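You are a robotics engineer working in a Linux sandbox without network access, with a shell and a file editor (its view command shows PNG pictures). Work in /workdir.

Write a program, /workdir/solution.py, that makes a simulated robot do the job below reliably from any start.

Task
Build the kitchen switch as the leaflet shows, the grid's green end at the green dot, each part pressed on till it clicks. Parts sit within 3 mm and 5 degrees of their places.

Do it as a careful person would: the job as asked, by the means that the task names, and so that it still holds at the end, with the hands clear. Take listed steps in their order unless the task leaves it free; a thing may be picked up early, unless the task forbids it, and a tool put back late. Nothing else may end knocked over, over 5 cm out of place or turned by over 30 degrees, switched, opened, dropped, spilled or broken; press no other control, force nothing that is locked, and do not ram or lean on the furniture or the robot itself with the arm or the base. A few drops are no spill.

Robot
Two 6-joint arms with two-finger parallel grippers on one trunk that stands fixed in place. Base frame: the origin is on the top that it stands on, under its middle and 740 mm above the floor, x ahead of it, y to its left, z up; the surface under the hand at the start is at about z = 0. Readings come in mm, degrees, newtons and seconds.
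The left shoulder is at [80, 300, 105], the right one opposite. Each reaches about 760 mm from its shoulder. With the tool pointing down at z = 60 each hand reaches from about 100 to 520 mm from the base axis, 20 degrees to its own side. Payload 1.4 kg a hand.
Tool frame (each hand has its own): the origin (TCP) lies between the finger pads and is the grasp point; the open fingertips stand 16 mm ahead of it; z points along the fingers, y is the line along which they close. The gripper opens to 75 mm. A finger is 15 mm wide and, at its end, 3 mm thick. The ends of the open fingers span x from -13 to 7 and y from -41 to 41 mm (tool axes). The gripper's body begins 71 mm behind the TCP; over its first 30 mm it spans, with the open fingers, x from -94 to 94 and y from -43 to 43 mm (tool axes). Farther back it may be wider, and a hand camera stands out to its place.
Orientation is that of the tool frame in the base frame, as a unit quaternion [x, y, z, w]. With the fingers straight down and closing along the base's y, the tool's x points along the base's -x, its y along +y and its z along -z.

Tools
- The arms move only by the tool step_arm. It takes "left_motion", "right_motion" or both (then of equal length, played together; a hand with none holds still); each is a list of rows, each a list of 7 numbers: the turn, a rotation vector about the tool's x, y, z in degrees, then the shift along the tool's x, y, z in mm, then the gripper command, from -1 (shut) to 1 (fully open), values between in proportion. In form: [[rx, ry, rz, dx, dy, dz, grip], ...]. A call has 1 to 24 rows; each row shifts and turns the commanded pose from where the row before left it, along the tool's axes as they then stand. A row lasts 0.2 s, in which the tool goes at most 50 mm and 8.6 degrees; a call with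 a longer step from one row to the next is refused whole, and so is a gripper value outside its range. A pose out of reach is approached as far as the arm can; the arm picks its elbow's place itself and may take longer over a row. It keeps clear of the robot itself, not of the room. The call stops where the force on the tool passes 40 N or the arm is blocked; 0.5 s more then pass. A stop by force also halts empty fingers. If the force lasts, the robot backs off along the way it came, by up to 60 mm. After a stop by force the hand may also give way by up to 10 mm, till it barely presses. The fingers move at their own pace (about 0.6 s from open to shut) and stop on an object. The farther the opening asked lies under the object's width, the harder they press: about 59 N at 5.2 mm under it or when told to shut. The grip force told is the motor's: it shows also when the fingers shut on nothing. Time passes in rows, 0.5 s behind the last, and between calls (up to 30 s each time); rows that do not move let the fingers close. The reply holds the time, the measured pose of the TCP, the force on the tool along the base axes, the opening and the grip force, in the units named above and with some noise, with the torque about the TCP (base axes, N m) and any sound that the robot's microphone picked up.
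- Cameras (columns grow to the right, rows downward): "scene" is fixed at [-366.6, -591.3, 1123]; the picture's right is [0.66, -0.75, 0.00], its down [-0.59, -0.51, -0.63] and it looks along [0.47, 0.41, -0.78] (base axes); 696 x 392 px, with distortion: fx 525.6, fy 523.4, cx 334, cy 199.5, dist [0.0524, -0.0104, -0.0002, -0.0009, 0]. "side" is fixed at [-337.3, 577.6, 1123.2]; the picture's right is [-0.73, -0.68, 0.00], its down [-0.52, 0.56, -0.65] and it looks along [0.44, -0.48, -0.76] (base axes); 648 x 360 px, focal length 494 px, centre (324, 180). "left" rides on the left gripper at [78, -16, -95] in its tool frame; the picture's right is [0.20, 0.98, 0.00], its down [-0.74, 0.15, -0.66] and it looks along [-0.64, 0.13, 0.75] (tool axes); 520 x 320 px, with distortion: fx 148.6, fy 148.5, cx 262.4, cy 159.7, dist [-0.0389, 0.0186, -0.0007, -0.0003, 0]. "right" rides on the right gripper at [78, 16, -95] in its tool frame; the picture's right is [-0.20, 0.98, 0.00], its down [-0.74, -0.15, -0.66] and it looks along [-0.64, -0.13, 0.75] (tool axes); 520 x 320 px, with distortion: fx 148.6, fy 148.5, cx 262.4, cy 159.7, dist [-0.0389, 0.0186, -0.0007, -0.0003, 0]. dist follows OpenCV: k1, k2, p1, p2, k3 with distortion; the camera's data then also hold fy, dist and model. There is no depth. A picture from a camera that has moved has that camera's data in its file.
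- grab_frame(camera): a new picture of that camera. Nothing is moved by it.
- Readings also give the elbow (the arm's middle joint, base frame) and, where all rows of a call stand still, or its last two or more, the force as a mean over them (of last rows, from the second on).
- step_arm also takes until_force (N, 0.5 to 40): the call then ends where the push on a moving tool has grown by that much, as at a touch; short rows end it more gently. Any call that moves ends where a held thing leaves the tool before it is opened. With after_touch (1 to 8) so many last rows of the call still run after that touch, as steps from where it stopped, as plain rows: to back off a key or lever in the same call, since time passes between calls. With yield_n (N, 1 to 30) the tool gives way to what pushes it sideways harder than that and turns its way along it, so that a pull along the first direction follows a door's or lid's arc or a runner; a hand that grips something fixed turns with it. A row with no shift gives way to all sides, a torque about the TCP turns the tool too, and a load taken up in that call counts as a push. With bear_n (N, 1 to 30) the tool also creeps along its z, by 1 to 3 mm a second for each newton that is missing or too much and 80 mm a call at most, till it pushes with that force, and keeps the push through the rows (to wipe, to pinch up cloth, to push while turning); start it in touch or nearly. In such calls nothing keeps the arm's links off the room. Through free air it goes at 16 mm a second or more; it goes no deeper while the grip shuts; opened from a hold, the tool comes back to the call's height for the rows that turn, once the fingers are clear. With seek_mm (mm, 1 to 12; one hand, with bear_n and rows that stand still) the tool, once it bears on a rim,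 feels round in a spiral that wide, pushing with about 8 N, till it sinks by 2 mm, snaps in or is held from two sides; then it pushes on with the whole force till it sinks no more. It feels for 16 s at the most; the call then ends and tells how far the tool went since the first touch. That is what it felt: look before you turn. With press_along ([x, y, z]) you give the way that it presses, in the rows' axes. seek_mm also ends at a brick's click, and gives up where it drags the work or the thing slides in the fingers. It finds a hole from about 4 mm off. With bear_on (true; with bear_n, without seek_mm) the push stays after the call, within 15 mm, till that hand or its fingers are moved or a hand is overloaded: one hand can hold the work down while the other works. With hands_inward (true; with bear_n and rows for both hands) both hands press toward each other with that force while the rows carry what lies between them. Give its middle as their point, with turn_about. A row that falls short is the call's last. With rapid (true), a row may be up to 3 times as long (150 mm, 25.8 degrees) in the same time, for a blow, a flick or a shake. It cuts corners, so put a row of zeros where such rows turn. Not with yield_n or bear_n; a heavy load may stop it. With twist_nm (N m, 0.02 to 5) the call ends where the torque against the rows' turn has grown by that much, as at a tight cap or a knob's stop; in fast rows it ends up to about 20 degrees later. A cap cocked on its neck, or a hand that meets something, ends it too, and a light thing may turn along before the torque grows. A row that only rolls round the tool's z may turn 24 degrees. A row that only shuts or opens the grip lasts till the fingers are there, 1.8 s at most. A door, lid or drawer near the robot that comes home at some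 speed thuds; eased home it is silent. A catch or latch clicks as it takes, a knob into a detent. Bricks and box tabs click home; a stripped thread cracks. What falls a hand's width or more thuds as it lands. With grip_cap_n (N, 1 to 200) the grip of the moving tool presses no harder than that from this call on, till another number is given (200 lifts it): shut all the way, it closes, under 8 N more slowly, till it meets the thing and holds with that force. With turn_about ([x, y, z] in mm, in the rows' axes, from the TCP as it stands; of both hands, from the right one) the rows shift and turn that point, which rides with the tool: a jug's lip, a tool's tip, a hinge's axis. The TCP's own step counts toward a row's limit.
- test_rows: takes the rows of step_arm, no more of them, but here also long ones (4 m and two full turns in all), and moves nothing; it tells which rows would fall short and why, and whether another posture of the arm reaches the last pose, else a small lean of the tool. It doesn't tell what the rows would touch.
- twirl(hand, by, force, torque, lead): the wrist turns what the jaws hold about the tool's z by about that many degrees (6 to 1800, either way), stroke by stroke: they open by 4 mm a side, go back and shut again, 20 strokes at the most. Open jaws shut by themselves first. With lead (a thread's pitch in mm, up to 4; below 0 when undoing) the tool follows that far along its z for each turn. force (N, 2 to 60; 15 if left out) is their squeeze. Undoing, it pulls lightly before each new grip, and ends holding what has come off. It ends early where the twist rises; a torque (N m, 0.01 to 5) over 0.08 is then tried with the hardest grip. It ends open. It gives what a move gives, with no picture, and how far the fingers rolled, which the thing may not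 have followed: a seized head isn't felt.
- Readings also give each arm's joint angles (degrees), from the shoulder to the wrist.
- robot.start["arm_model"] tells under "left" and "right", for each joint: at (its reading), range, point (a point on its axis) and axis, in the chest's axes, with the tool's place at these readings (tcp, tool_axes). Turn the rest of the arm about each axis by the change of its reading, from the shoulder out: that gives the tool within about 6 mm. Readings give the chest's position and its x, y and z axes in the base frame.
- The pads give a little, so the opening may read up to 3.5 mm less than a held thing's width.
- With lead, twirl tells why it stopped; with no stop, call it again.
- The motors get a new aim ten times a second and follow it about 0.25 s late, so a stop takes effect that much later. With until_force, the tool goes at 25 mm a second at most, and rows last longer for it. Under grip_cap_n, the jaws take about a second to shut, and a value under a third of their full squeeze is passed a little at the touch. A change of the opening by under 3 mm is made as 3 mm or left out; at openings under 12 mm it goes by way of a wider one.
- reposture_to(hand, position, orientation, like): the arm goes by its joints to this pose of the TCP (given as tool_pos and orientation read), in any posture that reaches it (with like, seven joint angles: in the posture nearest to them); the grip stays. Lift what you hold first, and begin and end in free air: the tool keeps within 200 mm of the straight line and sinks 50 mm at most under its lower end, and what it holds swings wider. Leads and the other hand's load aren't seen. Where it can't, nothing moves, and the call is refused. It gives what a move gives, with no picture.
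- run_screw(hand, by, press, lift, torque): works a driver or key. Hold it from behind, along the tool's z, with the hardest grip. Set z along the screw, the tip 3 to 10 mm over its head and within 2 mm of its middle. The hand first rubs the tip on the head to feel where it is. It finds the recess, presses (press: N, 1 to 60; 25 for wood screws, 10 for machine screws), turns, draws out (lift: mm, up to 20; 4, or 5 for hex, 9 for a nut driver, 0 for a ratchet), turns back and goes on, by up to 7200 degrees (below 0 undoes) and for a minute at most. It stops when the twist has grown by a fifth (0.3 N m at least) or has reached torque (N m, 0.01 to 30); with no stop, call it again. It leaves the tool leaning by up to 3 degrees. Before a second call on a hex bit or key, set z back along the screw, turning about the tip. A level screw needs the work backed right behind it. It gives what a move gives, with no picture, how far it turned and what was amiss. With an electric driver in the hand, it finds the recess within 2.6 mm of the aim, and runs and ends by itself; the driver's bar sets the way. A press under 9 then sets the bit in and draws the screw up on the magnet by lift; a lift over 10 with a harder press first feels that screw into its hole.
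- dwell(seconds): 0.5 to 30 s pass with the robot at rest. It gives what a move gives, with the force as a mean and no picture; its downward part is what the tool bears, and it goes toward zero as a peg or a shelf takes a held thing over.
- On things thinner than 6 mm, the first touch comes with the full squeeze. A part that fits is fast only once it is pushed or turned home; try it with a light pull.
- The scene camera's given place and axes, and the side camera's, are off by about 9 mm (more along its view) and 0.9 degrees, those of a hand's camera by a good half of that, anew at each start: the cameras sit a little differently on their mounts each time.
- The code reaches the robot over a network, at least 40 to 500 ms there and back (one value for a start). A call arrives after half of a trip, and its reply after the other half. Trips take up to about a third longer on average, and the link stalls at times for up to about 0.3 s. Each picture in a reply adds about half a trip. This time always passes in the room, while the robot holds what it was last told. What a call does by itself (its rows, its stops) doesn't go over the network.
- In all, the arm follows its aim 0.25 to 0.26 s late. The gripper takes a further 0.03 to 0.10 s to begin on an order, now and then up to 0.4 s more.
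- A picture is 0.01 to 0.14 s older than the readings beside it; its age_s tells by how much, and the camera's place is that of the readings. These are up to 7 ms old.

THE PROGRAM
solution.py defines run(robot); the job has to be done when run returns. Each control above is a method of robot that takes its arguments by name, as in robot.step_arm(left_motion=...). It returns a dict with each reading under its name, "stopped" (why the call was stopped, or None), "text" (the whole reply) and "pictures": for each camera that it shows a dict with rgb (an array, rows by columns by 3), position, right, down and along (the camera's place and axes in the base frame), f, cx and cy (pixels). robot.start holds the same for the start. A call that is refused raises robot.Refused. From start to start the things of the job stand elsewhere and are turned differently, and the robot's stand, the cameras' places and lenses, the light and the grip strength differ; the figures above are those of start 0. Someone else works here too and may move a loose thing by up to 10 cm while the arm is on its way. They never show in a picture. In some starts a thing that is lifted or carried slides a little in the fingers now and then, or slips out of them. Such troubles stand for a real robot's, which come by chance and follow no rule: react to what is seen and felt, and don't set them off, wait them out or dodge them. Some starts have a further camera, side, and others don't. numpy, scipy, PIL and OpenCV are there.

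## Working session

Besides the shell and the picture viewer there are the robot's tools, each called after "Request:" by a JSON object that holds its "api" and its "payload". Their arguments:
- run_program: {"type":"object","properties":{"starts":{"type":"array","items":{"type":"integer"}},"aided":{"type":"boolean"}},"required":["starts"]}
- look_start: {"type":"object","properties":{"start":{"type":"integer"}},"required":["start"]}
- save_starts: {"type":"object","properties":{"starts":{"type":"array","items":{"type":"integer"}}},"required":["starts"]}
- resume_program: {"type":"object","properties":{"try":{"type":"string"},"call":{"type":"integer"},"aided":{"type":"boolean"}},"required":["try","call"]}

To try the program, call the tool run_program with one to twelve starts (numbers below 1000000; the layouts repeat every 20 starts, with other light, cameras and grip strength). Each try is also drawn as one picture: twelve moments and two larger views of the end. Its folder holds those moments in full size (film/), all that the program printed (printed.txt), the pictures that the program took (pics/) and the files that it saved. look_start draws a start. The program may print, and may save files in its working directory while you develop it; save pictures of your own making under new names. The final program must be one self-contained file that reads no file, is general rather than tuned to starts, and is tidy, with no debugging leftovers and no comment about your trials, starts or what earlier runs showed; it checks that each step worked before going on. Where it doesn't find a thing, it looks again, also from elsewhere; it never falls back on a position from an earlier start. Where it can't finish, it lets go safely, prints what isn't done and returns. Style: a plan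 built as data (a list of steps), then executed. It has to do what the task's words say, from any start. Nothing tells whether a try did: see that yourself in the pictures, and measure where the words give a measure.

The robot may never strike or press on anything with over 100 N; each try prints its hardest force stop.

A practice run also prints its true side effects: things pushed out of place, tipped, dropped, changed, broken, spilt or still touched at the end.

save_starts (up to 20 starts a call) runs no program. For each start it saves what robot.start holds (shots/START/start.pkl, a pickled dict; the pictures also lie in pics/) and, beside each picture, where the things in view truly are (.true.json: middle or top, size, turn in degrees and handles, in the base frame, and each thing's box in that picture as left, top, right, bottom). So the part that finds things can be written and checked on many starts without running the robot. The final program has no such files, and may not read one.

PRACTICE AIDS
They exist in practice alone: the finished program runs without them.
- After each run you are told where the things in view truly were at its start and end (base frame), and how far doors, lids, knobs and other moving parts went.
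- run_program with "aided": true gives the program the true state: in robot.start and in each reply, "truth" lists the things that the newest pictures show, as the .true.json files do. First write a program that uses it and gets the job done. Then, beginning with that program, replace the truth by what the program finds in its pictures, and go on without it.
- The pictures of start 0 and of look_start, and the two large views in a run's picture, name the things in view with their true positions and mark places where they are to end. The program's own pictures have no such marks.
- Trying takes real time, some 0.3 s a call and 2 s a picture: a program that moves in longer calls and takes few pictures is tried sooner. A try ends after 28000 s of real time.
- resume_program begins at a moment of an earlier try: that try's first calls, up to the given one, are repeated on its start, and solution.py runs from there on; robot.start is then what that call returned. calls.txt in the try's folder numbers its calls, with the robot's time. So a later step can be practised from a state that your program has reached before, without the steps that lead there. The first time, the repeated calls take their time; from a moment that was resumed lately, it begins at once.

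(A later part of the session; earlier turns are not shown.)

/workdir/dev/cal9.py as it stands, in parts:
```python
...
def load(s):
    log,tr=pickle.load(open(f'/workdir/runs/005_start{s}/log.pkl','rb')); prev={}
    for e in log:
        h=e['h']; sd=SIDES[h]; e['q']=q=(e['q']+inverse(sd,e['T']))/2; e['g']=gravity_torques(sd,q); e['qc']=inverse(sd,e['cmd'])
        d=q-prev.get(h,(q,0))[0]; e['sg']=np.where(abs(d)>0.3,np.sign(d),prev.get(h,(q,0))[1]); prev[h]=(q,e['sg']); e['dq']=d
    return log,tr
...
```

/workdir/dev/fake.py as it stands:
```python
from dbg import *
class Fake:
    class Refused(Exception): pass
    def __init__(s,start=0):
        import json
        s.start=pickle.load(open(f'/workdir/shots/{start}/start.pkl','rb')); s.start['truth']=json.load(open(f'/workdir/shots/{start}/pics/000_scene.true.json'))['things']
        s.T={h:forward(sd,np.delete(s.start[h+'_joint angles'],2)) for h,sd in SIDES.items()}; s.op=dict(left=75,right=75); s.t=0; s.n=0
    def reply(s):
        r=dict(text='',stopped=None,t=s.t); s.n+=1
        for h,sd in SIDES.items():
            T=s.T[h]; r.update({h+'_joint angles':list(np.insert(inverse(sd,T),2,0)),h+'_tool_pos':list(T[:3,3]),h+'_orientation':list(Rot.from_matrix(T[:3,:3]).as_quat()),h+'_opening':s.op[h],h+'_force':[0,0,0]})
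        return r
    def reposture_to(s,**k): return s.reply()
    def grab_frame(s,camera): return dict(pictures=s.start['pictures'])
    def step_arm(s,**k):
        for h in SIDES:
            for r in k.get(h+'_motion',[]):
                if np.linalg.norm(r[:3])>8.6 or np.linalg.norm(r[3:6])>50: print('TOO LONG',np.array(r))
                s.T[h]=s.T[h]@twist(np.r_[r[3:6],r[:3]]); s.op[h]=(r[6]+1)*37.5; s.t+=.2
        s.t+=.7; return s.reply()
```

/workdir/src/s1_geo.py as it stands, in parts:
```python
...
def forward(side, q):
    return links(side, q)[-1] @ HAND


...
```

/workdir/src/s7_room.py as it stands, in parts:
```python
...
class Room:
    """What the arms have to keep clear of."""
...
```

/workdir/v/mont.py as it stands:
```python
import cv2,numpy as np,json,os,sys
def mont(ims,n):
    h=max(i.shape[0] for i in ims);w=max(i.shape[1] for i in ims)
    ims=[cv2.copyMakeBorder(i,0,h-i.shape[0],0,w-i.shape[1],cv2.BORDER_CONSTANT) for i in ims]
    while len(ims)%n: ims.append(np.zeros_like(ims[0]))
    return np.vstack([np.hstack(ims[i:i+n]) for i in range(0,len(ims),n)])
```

```bash
cd /workdir
python3 - <<'E'
import pickle,numpy as np,sys
sys.path[:0]=['dev']
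from dbg import *
E=[];P=[];F=[]
for s in (0,1,2,3,4,5,6,9,11,14,16,19):
    log,tr,mv,_=pickle.load(open(f'runs/008_start{s}/log.pkl','rb'))
    for h,q0,q,q1,f1,f2 in mv:
        E.append((q1-q)*np.sign(q-q0)); P.append(forward(SIDES[h],q1)[:3,3]-forward(SIDES[h],q)[:3,3])
    F.append(np.r_[f1,f2])
E=np.array(E);print(E.mean(0),np.median(abs(E),0),np.percentile(abs(E),90,0),np.percentile(np.abs(P),[50,90],0)); print(np.mean(F,0),np.std(F,0))
ims=[]
for s in (1,2,3,4,5,6,9,11,14,16,19,0):
    log=pickle.load(open(f'runs/008_start{s}/log.pkl','rb'))[0]; e=[e for e in log if e['tag']=='board' and e['h']==('right' if s not in(19,0,16) else 'left')][3]; ims.append(e['p']['rgb'][:240,:,::-1])
cv2.imwrite('v/a.png',mont(ims,3))
E
```

```text
[-0.03  0.04 -0.04 -0.01 -0.06 -0.05] [0.1  0.24 0.19 0.16 0.17 0.15] [0.28 0.52 0.5  0.41 0.42 0.39] [[0.67 0.59 1.19]
 [1.63 1.52 3.03]]
[0.55 0.99 0.9  0.83 1.01 0.89 0.57 0.94 1.17 0.9  0.98 0.91] [0.12 0.17 0.13 0.14 0.09 0.13 0.09 0.2  0.12 0.12 0.11 0.16]
```

View /workdir/v/a.png

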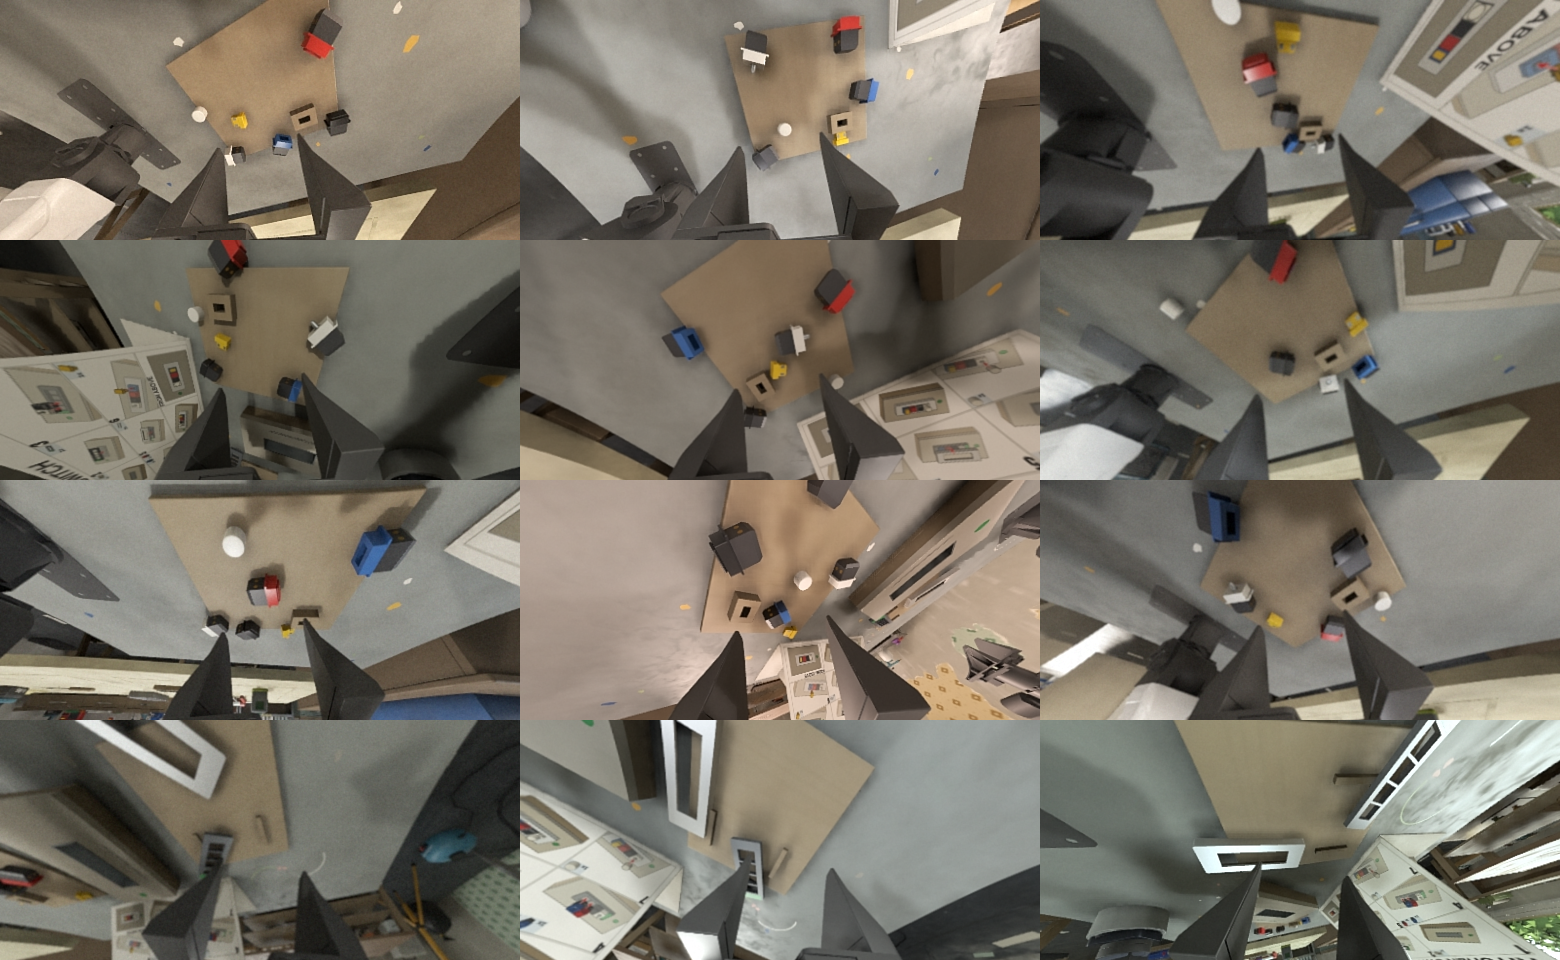

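```bash
cd /workdir; ls; ls src dev; wc -l src/*.py
```

```text
dev
pics
runs
shots
solution.py
src
start0
v
dev:
__pycache__
base.py
brd.pkl
brd.py
cal1.pkl
cal1.py
cal10.pkl
cal10.py
cal11.py
cal2.pkl
cal2.py
cal3.py
cal4.py
cal5.py
cal6.pkl
cal6.py
cal7.py
cal8.py
cal9.pkl
cal9.py
collect1.py
collect2.py
dbg.py
dims.py
fake.py
fing.py
fing2.pkl
fing2.py
fmed.pkl
fobs.pkl
kin0.py
t1.py
t2.py
t3.py
t4.py
vis.py

src:
__pycache__
s1_geo.py
s2_solid.py
s3_models.py
s4_view.py
s6_arm.py
s7_room.py
  152 src/s1_geo.py
  110 src/s2_solid.py
   59 src/s3_models.py
  118 src/s4_view.py
  175 src/s6_arm.py
  126 src/s7_room.py
  740 total
```

```bash
cd /workdir; cat src/s1_geo.py src/s2_solid.py src/s3_models.py
```

```text
"""Builds the kitchen switch of the leaflet on its mounting block.

Each arm first calibrates itself on the block and on its own fingers. Things are found by
fitting solid models to the edges in the hand cameras' pictures. Every part is then carried
to its place in one or more planned grasps, set in by eye and pressed till it clicks.
Lengths are in mm, angles in degrees, poses are 4 x 4 matrices.
"""
import itertools
from functools import cached_property, lru_cache

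import cv2
import numpy as np
from scipy.spatial import ConvexHull

# ------------------------------------------------------------------------------- geometry

UP = np.array([0.0, 0.0, 1.0])
DOWNWARD = np.diag([-1.0, 1.0, -1.0, 1.0])


def unit(v):
    return np.asarray(v, float) / np.linalg.norm(v)


def shift(x, y, z):
    pose = np.eye(4)
    pose[:3, 3] = x, y, z
    return pose


def turn(x, y, z):
    """The pose that turns by a rotation vector."""
    pose = np.eye(4)
    pose[:3, :3] = cv2.Rodrigues(np.radians([float(x), y, z]))[0]
    return pose


def inv(pose):
    out = np.eye(4)
    out[:3, :3] = pose[:3, :3].T
    out[:3, 3] = -pose[:3, 3] @ pose[:3, :3]
    return out


def apply(pose, points):
    return np.asarray(points, float) @ pose[:3, :3].T + pose[:3, 3]


def twist(x, about=(0, 0, 0)):
    """The pose that shifts a point by x[:3] and turns about it by x[3:]."""
    pose = turn(*x[3:])
    pose[:3, 3] = x[:3] + np.asarray(about) - pose[:3, :3] @ about
    return pose


def untwist(pose, about=(0, 0, 0)):
    r = pose[:3, :3]
    sine = np.array([r[2, 1] - r[1, 2], r[0, 2] - r[2, 0], r[1, 0] - r[0, 1]]) / 2
    angle = np.arctan2(np.linalg.norm(sine), (np.trace(r) - 1) / 2)
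    vector = sine / np.sinc(angle / np.pi) if angle < 3 else cv2.Rodrigues(r)[0].ravel()
    return np.concatenate([apply(pose, about) - about, np.degrees(vector)])


def apart(a, b, about=(0, 0, 0)):
    """Distance and angle between two poses."""
    x = untwist(inv(a) @ b, about)
    return np.linalg.norm(x[:3]), np.linalg.norm(x[3:])


def bearing(v):
    return np.degrees(np.arctan2(v[1], v[0]))


def angle_between(a, b):
    return np.degrees(np.arccos(np.clip(unit(a) @ unit(b), -1, 1)))


def spread(*sigmas):
    """The information matrix of independent errors."""
    return np.diag(1 / np.square(np.array(sigmas, float)))


# ----------------------------------------------------------------------------- kinematics

SIDES = {"left": 1, "right": -1}
JOINT_LOW = np.array([-148.0, -88, 2, -88, 2, -118])
JOINT_HIGH = np.array([173.0, 118, 175, 88, 178, 118])
UPPER_ARM, FOREARM, WRIST = 264.0, (245.0, 0.0, 60.0), 74.0
HAND = shift(166.3, 0, -44) @ turn(0, 90, 0)
LINK_MASSES = ((0.0, (0, 0, 0)), (1.2, (0, 0, 132)), (1.0, (122, 0, 50)),
               (0.45, (60, 0, 50)), (0.4, (35, 0, 0)), (0.7, (86, 0, -6)))


def shoulder(side):
    return np.array([60.0, 300.0 * side, 105.0])


def joint_axes(side):
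    return np.array([(0, 0, -side), (0, 1, 0), (0, 1, 0), (0, 1, 0), (0, 0, side), (-side, 0, 0)])


def links(side, q):
    """The frames of the six links."""
    origins = (shoulder(side), (20, 0, 0), (0, 0, UPPER_ARM), FOREARM, (WRIST, 0, 0), (0, 0, 0))
    frames = [np.eye(4)]
    for origin, axis, angle in zip(origins, joint_axes(side), q - np.array([0, 0, 90, 0, 90, 0])):
        step = turn(*axis * angle)
        step[:3, 3] = origin
        frames.append(frames[-1] @ step)
    return np.array(frames[1:])


def forward(side, q):
    return links(side, q)[-1] @ HAND


def inverse(side, tool):
    """The joint angles for a tool pose; NaN where it is out of reach."""
    hand = tool @ inv(HAND)
    wrist = hand[:3, 3] - shoulder(side)
    swing = bearing(wrist)
    r = (turn(0, 0, -swing) @ hand)[:3, :3]
    pitch, yaw = np.arctan2(-r[2, 0], r[0, 0]), np.arcsin(np.clip(r[1, 0], -1, 1))
    out = np.hypot(*wrist[:2]) - 20 - WRIST * np.cos(pitch)
    up = wrist[2] + WRIST * np.sin(pitch)
    span = np.hypot(out, up)
    cosine = (UPPER_ARM ** 2 + span ** 2 - np.dot(FOREARM, FOREARM)) / (2 * UPPER_ARM * span)
    if abs(cosine) > 1:
        return np.full(6, np.nan)
    lift = np.arctan2(out, up) - np.arccos(cosine)
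    fore = (np.arctan2(UPPER_ARM * np.cos(lift) - up, out - UPPER_ARM * np.sin(lift))
            + np.arctan2(FOREARM[2], FOREARM[0]))
    roll = np.arctan2(-r[1, 2], r[1, 1])
    return np.degrees([-side * np.radians(swing), lift, fore - lift + np.pi / 2, pitch - fore,
                       np.pi / 2 + side * yaw, -side * roll])


def joint_room(q):
    """How far the nearest joint is from its limit."""
    return np.nan_to_num(np.minimum(q - JOINT_LOW, JOINT_HIGH - q).min(), nan=-99)


def world_axes(side, frames):
    return np.einsum("nij,nj->ni", frames[:, :3, :3], joint_axes(side))


def gravity_torques(side, q):
    frames = links(side, q)
    masses = np.array([mass for mass, _ in LINK_MASSES])
    centres = np.array([apply(frame, at) for frame, (_, at) in zip(frames, LINK_MASSES)])
    levers = [masses[j:] @ (centres[j:] - frames[j, :3, 3]) for j in range(6)]
    return (world_axes(side, frames) * np.cross(levers, -0.00981 * UP)).sum(1)
from s1_geo import *  # DEV


# --------------------------------------------------------------------------- solid models

class Solid:
    """A convex piece of one colour."""

    def __init__(self, paint, points):
        points = np.asarray(points, float)
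        hull = ConvexHull(points)
        _, first = np.unique(hull.equations.round(4) + 0.0, axis=0, return_index=True)
        self.paint, self.planes, self.corners = paint, hull.equations[first], points[hull.vertices]

    def placed(self, pose):
        return Solid(self.paint, apply(pose, self.corners))

    def edges(self):
        """Both ends of each edge and the normals of the faces that meet in it."""
        on = np.abs(self.corners @ self.planes[:, :3].T + self.planes[:, 3]) < 1e-3
        for i, j in zip(*np.nonzero(np.triu(on.astype(int) @ on.T >= 2, 1))):
            first, second = self.planes[on[i] & on[j]][:2, :3]
            yield self.corners[i], self.corners[j], first, second


def loft(paint, *levels, at=(0, 0)):
    """A piece with a rectangle (length, width, height) at each level."""
    return Solid(paint, [(at[0] + a * x / 2, at[1] + b * y / 2, z)
                         for x, y, z in levels for a in (-1, 1) for b in (-1, 1)])


def box(paint, x, y, low, high, at=(0, 0)):
    return loft(paint, (x, y, low), (x, y, high), at=at)


def drum(paint, *levels, at=(0, 0), sides=20):
    """A round piece with a (diameter, height) at each level."""
    angles = np.arange(sides) * 2 * np.pi / sides
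    return Solid(paint, [(at[0] + d / 2 * np.cos(a), at[1] + d / 2 * np.sin(a), z)
                         for d, z in levels for a in angles])


def ring(paint, outer, inner, low, high):
    """Four walls round a rectangular opening."""
    (x, y), (u, v) = outer, inner
    return ([box(paint, x, (y - v) / 2, low, high, (0, k * (y + v) / 4)) for k in (-1, 1)]
            + [box(paint, (x - u) / 2, v, low, high, (k * (x + u) / 4, 0)) for k in (-1, 1)])


class Shape:
    """A thing made of convex pieces; its edges are sampled every `step` mm."""

    def __init__(self, solids, step):
        self.solids, self.step = solids, step
        self.paints = np.array([solid.paint for solid in solids])
        self.planes = np.vstack([solid.planes for solid in solids]).astype(np.float32)
        self.first = np.cumsum([0] + [len(solid.planes) for solid in solids[:-1]])
        self.corners = np.vstack([solid.corners for solid in solids])
        self.size = np.ptp(self.corners, axis=0)
        self.middle = self.corners.min(0) + self.size / 2
        self.radius = np.linalg.norm(self.corners - self.middle, axis=1).max()

    def heights(self, points):
        return np.asarray(points, np.float32) @ self.planes[:, :3].T + self.planes[:, 3]

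    def gaps(self, points):
        """The distance of each point from each piece (never too large; below zero inside)."""
        return np.maximum.reduceat(self.heights(points), self.first, axis=-1)

    def crossings(self, start, end):
        """How far along each line it enters each piece; infinite where it doesn't."""
        a, b = self.heights(start) + 0.04, self.heights(end) + 0.04
        t = a / np.where(np.abs(a - b) < 1e-6, 1e-6, a - b)
        enter = np.maximum.reduceat(np.where(a > 0, np.where(b > 0, 2, t), 0), self.first, axis=-1)
        leave = np.minimum.reduceat(np.where(b > 0, t, 1), self.first, axis=-1)
        return np.where(enter < leave, enter, np.inf)

    def hides(self, points, eye):
        return np.isfinite(self.crossings(points, eye)).any(-1)

    @cached_property
    def lines(self):
        """Points on the edges: place, direction, both normals, roundness and weight."""
        rows = []
        for solid in self.solids:
            for a, b, first, second in solid.edges():
                length = np.linalg.norm(b - a)
                count = max(1, round(length / self.step))
                rows += [[*(a + (b - a) * t), *(b - a) / length, *first, *second, length / count]
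                         for t in (np.arange(count) + 0.5) / count if length > 0.5]
        *vectors, length = np.split(np.array(rows), [3, 6, 9, 12], axis=1)
        place, along, first, second = vectors
        angles = np.radians(np.arange(7, 360, 15))[:, None, None]
        gaps = self.gaps(place + 0.3 * (first * np.cos(angles) + np.cross(along, first) * np.sin(angles)))
        around = np.where(gaps.min(-1) < 1e-4, self.paints[gaps.argmin(-1)], "").T
        filled = (around != "").mean(1)
        two_tone = np.array([len(set(paints) - {""}) > 1 for paints in around])
        rounded = (first * second).sum(1) > 0.93
        _, once = np.unique((place * 2 + 0.137).round(), axis=0, return_index=True)
        keep = (filled < 1) & (two_tone | rounded | (filled != 0.5)) & np.isin(np.arange(len(place)), once)
        weight = length[:, 0] * np.where(two_tone | (filled <= 0.5), 1, 0.4)
        return [column[keep] for column in (place, along, first, second, rounded, weight)]

    def outline(self, eye):
        """Place, direction and weight of the edge points that can be seen from the eye."""
        place, along, first, second, rounded, weight = self.lines
        sight = eye - place
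        seen = ~rounded | ((sight * first).sum(1) * (sight * second).sum(1) < 0)
        seen[seen] = ~self.hides(place[seen], eye)
        return place[seen], along[seen], weight[seen]
from s2_solid import *  # DEV


BOARD_TOP, BLOCK_TOP = 9.0, 45.0

BLOCK = Shape(ring("beige", (230, 140), (117.6, 45.6), 32, BLOCK_TOP) + ring("wood", (230, 140), (117.6, 45.6), 0, 32)
              + ring("grey", (117.6, 45.6), (111.6, 39.6), 0, BLOCK_TOP) + [box("grey", 111.6, 39.6, 0, 9)]
              + [drum("green", (15.6, BLOCK_TOP), (15.6, BLOCK_TOP + 0.1), at=(-92, 0))], 3)
MODULE_BOARD = Shape([box("wood", 200, 220, 1, BOARD_TOP)]
                     + [wall.placed(shift(55, 50, 0)) for wall in ring("wood", (32, 40), (10.6, 18.4), BOARD_TOP, 25)], 3)
FRAME_BOARD = Shape([box("wood", 200, 220, 1, BOARD_TOP)]
                    + [box("wood", 8, 54, BOARD_TOP, 17, (k * 55.4, 45)) for k in (-1, 1)], 3)

# The hand, in the tool's frame. A finger's levels: z, far x, inner y and outer y beyond half the opening.
FINGER = np.array([(15.5, -1, -0.85, 3.1), (6.8, -11.4, -0.25, 4.1), (-11.2, -29.6, 0.95, 7.5),
                   (-53.3, -68, 3.8, 25.4), (-75, -94, 5.3, 25.4)])
FINGER_FRONT = 5.8
MOUNTS = {1: shift(78, -16, -94.5) @ turn(-34.35, -28, 74.7), -1: shift(78, 16, -94.5) @ turn(-29.5, -36.3, 96.85)}
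FULL_OPENING = 75.0


def finger_solids(opening, levels, grown=0.0):
    return [Solid("dark", [(x, k * (opening / 2 + y), z + grown) for z, back, inner, outer in pair
                           for x in (back - grown, FINGER_FRONT + grown) for y in (inner - grown, outer + grown)])
            for k in (-1, 1) for pair in zip(levels, levels[1:])]


@lru_cache(maxsize=8)
def finger_outline(opening):
    """The fingers with only those edges that their own camera sees well."""
    shape = Shape(finger_solids(opening, FINGER[:-1]), 2)
    place, along = shape.lines[:2]
    keep = ((place[:, 0] > -5) | (place[:, 2] > -36)) & ((np.abs(along[:, 2]) > 0.3) | (place[:, 2] > 12))
    shape.lines = [column[keep] for column in shape.lines]
    return shape


@lru_cache(maxsize=64)
def hand_blind(opening, grown):
    """What of the hand blocks its camera's sight."""
    return Shape(finger_solids(opening, FINGER, grown) + [box("dark", 104, 150, -200, -68, (-42, 0))], 9)


@lru_cache(maxsize=256)
def hand_balls(side, opening):
    """Balls (x, y, z, radius) that cover the hand, with more to spare far from its tip."""
    balls = []
    for z in (16, 13, 10, 6.5, 3, -1, -5, -10, -16, -23, -31, -41, -53, -65, -75):
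        back, inner, outer = (np.interp(-z, -FINGER[:, 0], FINGER[:, i]) for i in (1, 2, 3))
        count = 2 + int((FINGER_FRONT - back) / (6 - min(z, 0) / 5))
        balls += [(x, k * (opening / 2 + y), z, 0) for x in np.linspace(back - 1, FINGER_FRONT + 0.5, count)
                  for y in (max(inner, 0), outer) for k in (-1, 1)]
    balls += [(x, y, -86, 16) for x in np.linspace(-78, -2, 5) for y in np.linspace(-32, 32, 4)]
    balls += [(-44, 0, z, 36) for z in (-115, -140, -165)]
    camera = MOUNTS[side][:3, 3]
    balls += [(*camera, 24)] + [(*camera + (np.array([-15, 0, -125]) - camera) * t, 9) for t in (0.3, 0.45, 0.6, 0.8)]
    balls = np.array(balls)
    balls[:, 3] += 0.025 * np.linalg.norm(balls[:, :3] - (0, 0, 10), axis=1)
    return balls
```

```bash
cd /workdir; cat src/s4_view.py src/s6_arm.py
```

```text
from s3_models import *  # DEV


# ------------------------------------------------------------------------------- pictures

ZOOM = 2
VIEW_SLACK = spread(0.5, 0.5, 0.5, 0.2, 0.2, 0.2)
WIDE, NEAR, FINE = (24, 16, 12, 8, 6, 4, 3), (10, 8, 6, 4, 3, 3), (4, 3, 3)


@lru_cache(maxsize=8)
def lens_maps(fx, fy, cx, cy, dist, width, height):
    lens = np.array([[fx, 0, cx - 0.5], [0, fy, cy - 0.5], [0, 0, 1]])
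    ideal = np.array([[fx * ZOOM, 0, cx * ZOOM - 0.5], [0, fx * ZOOM, cy * ZOOM - 0.5], [0, 0, 1]])
    return cv2.initUndistortRectifyMap(lens, np.array(dist), None, ideal, (width * ZOOM, height * ZOOM), cv2.CV_32FC1)


class View:
    """An enlarged picture without distortion, its camera's pose and what blocks its sight."""

    def __init__(self, picture, pose, blinds=()):
        height, width = picture["rgb"].shape[:2]
        maps = lens_maps(picture["f"], picture.get("fy", picture["f"]), picture["cx"], picture["cy"],
                         tuple(picture.get("dist", [0.0] * 5)), width, height)
        self.image = cv2.remap(picture["rgb"], *maps, cv2.INTER_CUBIC, borderMode=cv2.BORDER_REPLICATE)
        self.focal = picture["f"] * ZOOM
        self.centre = np.array([picture["cx"], picture["cy"]]) * ZOOM - 0.5
        self.pose, self.blinds = pose, list(blinds)

    def pixels(self, points):
        """Where points, given in the camera's frame, lie in the picture."""
        return points[..., :2] / np.maximum(points[..., 2:], 1) * self.focal + self.centre

    def colours(self, pixels):
        pixels = pixels.astype(np.float32)
        return cv2.remap(self.image, pixels, None, cv2.INTER_LINEAR, borderMode=cv2.BORDER_REPLICATE).astype(np.float32)

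    def shows(self, points, others=()):
        """Which points, given in the camera's frame, are in the picture and not hidden."""
        pixels = self.pixels(points)
        seen = (points[:, 2] > 15) & ((pixels > 6) & (pixels < np.array(self.image.shape[1::-1]) - 6)).all(1)
        for shape, pose in self.blinds + [(shape, inv(self.pose) @ pose) for shape, pose in others]:
            back = inv(pose)
            rays, middle = points[seen], apply(pose, shape.middle)
            foot = np.clip(rays @ middle / (rays ** 2).sum(1), 0, 1)
            near = np.flatnonzero(seen)[np.linalg.norm(rays * foot[:, None] - middle, axis=1) < shape.radius]
            seen[near] = ~shape.hides(apply(back, points[near]), back[:3, 3])
        return seen

    def edges(self, pixels, normals, reach):
        """Offsets and strengths of the picture's edges along each normal."""
        offsets = np.arange(-reach - 2.0, reach + 3)
        across = pixels[:, None] + normals[:, None] * offsets[:, None]
        along = normals[:, None, ::-1] * (1, -1)
        profile = sum(self.colours(across + along * k) for k in (-3, -1, 1, 3)) / 4
        slope = np.linalg.norm(profile[:, 2:] - profile[:, :-2], axis=2) / np.sqrt(profile[:, 1:-1].mean(2) + 15)
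        a, b, c = slope[:, :-2], slope[:, 1:-1], slope[:, 2:]
        peak = (b > a) & (b >= c)
        return offsets[2:-2] + peak * 0.5 * (a - c) / np.minimum(a - 2 * b + c, -1e-6), peak * b ** 2 / (b ** 2 + 1)


class Match:
    """The edges that one view shows near the outline of a shape at a pose."""

    def __init__(self, view, shape, pose, reach, others=()):
        self.shape, self.pose = shape, pose
        local = inv(view.pose) @ pose
        place, along, weight = shape.outline(inv(local)[:3, 3])
        points = apply(local, place)
        seen = view.shows(points, others)
        self.share = weight[seen].sum() / max(weight.sum(), 1e-9)
        self.place, points = place[seen], points[seen]
        pixels = view.pixels(points)
        tangent = (view.pixels(points + along[seen] @ local[:3, :3].T * 0.1) - pixels) * 10
        length = np.linalg.norm(tangent, axis=1) + 1e-9
        normals = tangent[:, ::-1] * (-1, 1) / length[:, None]
        self.weight = weight[seen] * length / ZOOM
        self.offsets, self.strengths = view.edges(pixels, normals, reach) if seen.any() else np.zeros((2, 0, 1))
        depth = points[:, 2:]
        slope = np.column_stack([normals, -(normals * points[:, :2]).sum(1) / depth[:, 0]]) * view.focal / depth
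        slope = slope @ local[:3, :3]
        self.slopes = np.hstack([slope, np.radians(np.cross(self.place - shape.middle, slope))])
        self.score = 0.0

    def pull(self, pose, sigma, slack):
        """Information and gradient toward the best pose, where the view may be off by its slack."""
        asked = own = untwist(inv(self.pose) @ pose, self.shape.middle)
        for _ in range(2):
            fits = self.strengths * np.exp(-0.5 * ((self.offsets - (self.slopes @ own)[:, None]) / sigma) ** 2)
            total = fits.sum(1)
            self.misses = (fits * self.offsets).sum(1) / (total + 1e-9)
            self.trust = self.weight * total / (total + 0.15) / (4 * sigma ** 2)
            self.information = self.slopes.T @ (self.slopes * self.trust[:, None])
            doubt = np.linalg.inv(self.information + slack)
            own = doubt @ (self.slopes.T @ (self.trust * self.misses) + slack @ asked)
        self.score = self.weight @ fits.max(1) / (self.weight.sum() + 1e-9)
        return slack - slack @ doubt @ slack, slack @ (own - asked)


def sigmas(reach):
    return reach * np.array([0.5, 0.35, 0.25])


class Fit:
    """The pose near a first guess at which a shape's edges agree best with some views."""

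    def __init__(self, shape, guess, views, trust, reaches=NEAR, others=(), centre=None, slack=VIEW_SLACK):
        pose, centre = guess, guess if centre is None else centre
        for reach in reaches:
            self.matches = [Match(view, shape, pose, reach, others) for view in views]
            for sigma in sigmas(reach):
                pulls = [match.pull(pose, sigma, slack) for match in self.matches]
                self.information = sum(information for information, _ in pulls)
                gradient = sum(gradient for _, gradient in pulls) - trust @ untwist(inv(centre) @ pose, shape.middle)
                pose = pose @ twist(np.linalg.solve(self.information + trust, gradient), shape.middle)
        self.pose = pose
        lengths = np.array([match.weight.sum() for match in self.matches])
        self.score = lengths @ [match.score for match in self.matches] / (lengths.sum() + 20)
from s4_view import *  # DEV


# ----------------------------------------------------------------------------------- arms

# An arm's errors: joint offsets, flex per N m, play, the camera's seat and the arm's stand.
OFFSETS, FLEX, PLAY, SEAT, STAND = (slice(6 * i, 6 * i + 6) for i in range(5))
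USUAL_ERRORS = np.concatenate([np.zeros(6), [0, 0.05, 0.05, 0.4, 0.4, 0], [-0.16, -0.08, -0.04, -0.04, -0.06, -0.04],
                               np.zeros(12)])
ERROR_SIZES = np.concatenate([np.full(6, 2.2), [0.01, 0.08, 0.2, 0.3, 0.4, 0.4], np.full(6, 0.06),
                              [5, 4, 6, 0.6, 0.6, 0.6], [3, 3, 2, 1, 1, 0.1]])
USUAL_FRICTION = np.array([0.4, 1.15, 0.9, 0.8, 0.8, 0.65])
LANDING_SCATTER = 0.12


class Trouble(Exception):
    """A step went wrong in a way that a new attempt may mend."""


def rotation_of(quaternion):
    axis, w = np.array(quaternion[:3]), quaternion[3]
    return turn(*unit(axis) * 2 * np.degrees(np.arctan2(np.linalg.norm(axis), w)))


def quaternion_of(pose):
    vector = np.radians(untwist(pose)[3:])
    half = np.linalg.norm(vector) / 2
    return [*map(float, unit(vector) * np.sin(half)), float(np.cos(half))]


def jacobian(side, q, point):
    """Shift of a point and turn of the tool for one degree of each joint."""
    frames = links(side, q)
    axes = world_axes(side, frames)
    return np.hstack([np.radians(np.cross(axes, point - frames[:, :3, 3])), axes]).T


class Posture:
    """What the motors read, and which way each joint turned last."""

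    def __init__(self, side, joints, ways):
        self.side, self.joints, self.ways = side, joints, ways
        self.torques = gravity_torques(side, joints)

    def true_joints(self, errors):
        return self.joints + errors[OFFSETS] + errors[FLEX] * self.torques + errors[PLAY] * self.ways

    def tool(self, errors):
        return twist(errors[STAND], shoulder(self.side)) @ forward(self.side, self.true_joints(errors))


def camera_seat(side, errors):
    return twist(errors[SEAT], MOUNTS[side][:3, 3]) @ MOUNTS[side]


class Arm:
    """One arm: its readings, its calibration and joint moves that allow for friction."""

    def __init__(self, robot, name):
        self.robot, self.name, self.side = robot, name, SIDES[name]
        self.errors = USUAL_ERRORS.copy()
        self.friction = {way: USUAL_FRICTION.copy() for way in (-1, 1)}
        self.posture, self.held, self.grasp = None, None, None
        self.read(robot.start)
        self.aim, self.asked_opening = self.joints, FULL_OPENING

    def read(self, reply):
        reading = {key: np.array(reply[f"{self.name}_{key}"])
                   for key in ("joint angles", "tool_pos", "orientation", "opening", "force")}
        joints = np.delete(reading["joint angles"], 2)
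        tool = forward(self.side, joints)
        miss = np.concatenate([reading["tool_pos"] - tool[:3, 3],
                               untwist(rotation_of(reading["orientation"]) @ inv(tool))[3:]])
        slopes, trust = jacobian(self.side, joints, tool[:3, 3]), spread(0.1, 0.1, 0.1, 0.07, 0.07, 0.07)
        joints = joints + np.linalg.solve(slopes.T @ trust @ slopes + spread(*[0.05] * 6), slopes.T @ trust @ miss)
        ways = np.zeros(6) if self.posture is None else np.clip(self.posture.ways + (joints - self.joints) / 0.15, -1, 1)
        self.posture, self.joints = Posture(self.side, joints, ways), joints
        self.opening, self.force = float(reading["opening"]), reading["force"]

    @property
    def tool(self):
        return self.posture.tool(self.errors)

    def tool_at(self, joints):
        return Posture(self.side, joints, np.zeros(6)).tool(self.errors)

    def joints_for(self, tool):
        """The readings at which the tool truly has this pose."""
        true = inverse(self.side, inv(twist(self.errors[STAND], shoulder(self.side))) @ tool)
        if np.isnan(true).any():
            return true
        joints = true - self.errors[OFFSETS]
        return joints - self.errors[FLEX] * gravity_torques(self.side, joints)

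    def look(self):
        picture = self.robot.grab_frame(camera=self.name)["pictures"][self.name]
        seat = camera_seat(self.side, self.errors)
        view = View(picture, self.tool @ seat, [(hand_blind(round(self.opening), 1.5), inv(seat))])
        view.arm, view.posture, view.opening = self, self.posture, self.opening
        return view

    def resync(self):
        """Sets the commanded pose to where the arm is."""
        tool = forward(self.side, self.joints)
        self.aim = self.joints
        try:
            self.read(self.robot.reposture_to(hand=self.name, position=tool[:3, 3].tolist(), orientation=quaternion_of(tool),
                                              like=np.insert(self.joints, 2, 0).tolist()))
        except self.robot.Refused:
            pass

    def send(self, aims, **options):
        """Plays joint aims as rows; returns the last reply."""
        grip = 2 * self.asked_opening / FULL_OPENING - 1
        for first in range(0, len(aims), 24):
            rows = []
            for aim in aims[first:first + 24]:
                step = untwist(inv(forward(self.side, self.aim)) @ forward(self.side, aim))
                rows.append([*step[3:].tolist(), *step[:3].tolist(), float(grip)])
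                self.aim = aim
            reply = self.robot.step_arm(**{self.name + "_motion": rows}, **options)
            self.read(reply)
            if reply["stopped"]:
                self.aim = self.joints
                break
            if "out of reach" in reply["text"]:
                self.resync()
                raise Trouble(f"the {self.name} arm fell short of its path")
        return reply

    def timed(self, path, speed):
        """Rows along a joint path that start and end gently; speed in mm a row."""
        tools = [forward(self.side, q) for q in path]
        steps = [max(distance, 5.5 * angle) for distance, angle in map(apart, tools, tools[1:])]
        along = np.concatenate([[0], np.cumsum(steps)])
        count = int(along[-1] / speed) + 3
        pace = np.minimum(np.minimum(np.arange(count), np.arange(count)[::-1]) + 0.6, 2.2)
        marks = np.cumsum(pace) / pace.sum() * along[-1]
        return np.column_stack([np.interp(marks, along, column) for column in np.transpose(path)])

    def follow(self, path, speed=30.0, **options):
        """Moves through joint readings, each joint aimed ahead by its friction; then relaxes."""
        start = self.joints
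        rows = self.timed([start, *path], speed)
        ways, aims, stuck_at = np.zeros(6), [], start
        for i, row in enumerate(rows):
            ahead = rows[min(i + 1, len(rows) - 1)] - stuck_at
            ways = np.where(np.abs(ahead) > 0.1, np.sign(ahead), ways)
            stuck_at = np.where(ways * (row - stuck_at) > 0, row, stuck_at)
            aims.append(row + (ways > 0) * self.friction[1] - (ways < 0) * self.friction[-1])
        reply = self.send(aims + [aims[-1]] * 2 + [rows[-1] + self.slant] * 2, **options)
        if not reply["stopped"] and not options:
            short = np.clip((rows[-1] - self.joints) * ways, -0.3, 0.3) * (np.abs(rows[-1] - start) > 0.7)
            for way in (-1, 1):
                self.friction[way] += 0.4 * short * (ways == way)
        return reply

    @property
    def slant(self):
        """The lead of the aim at which a joint is equally easy to turn either way."""
        return (self.friction[1] - self.friction[-1]) / 2

    def set_opening(self, opening, **options):
        self.asked_opening = opening
        return self.send([self.aim], **options)

    def balls(self, joints, opening):
        """Balls that cover the hand and those that cover the arm up to it, in the room."""
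        tool = self.tool_at(joints)
        hand = hand_balls(self.side, round(opening))
        frames = links(self.side, joints + self.errors[OFFSETS])
        wrist = [(*apply(frames[3], (x, 0, z)), 42) for x, z in ((0, 0), (WRIST, 0), (WRIST, 50))]
        forearm = [(*apply(frames[2], (x, 0, 55)), 38) for x in range(0, 220, 40)]
        upper = [(*apply(frames[1], (0, 0, z)), 45) for z in range(0, 280, 38)]
        return np.column_stack([apply(tool, hand[:, :3]), hand[:, 3]]), np.array(wrist + forearm), np.array(upper)
```

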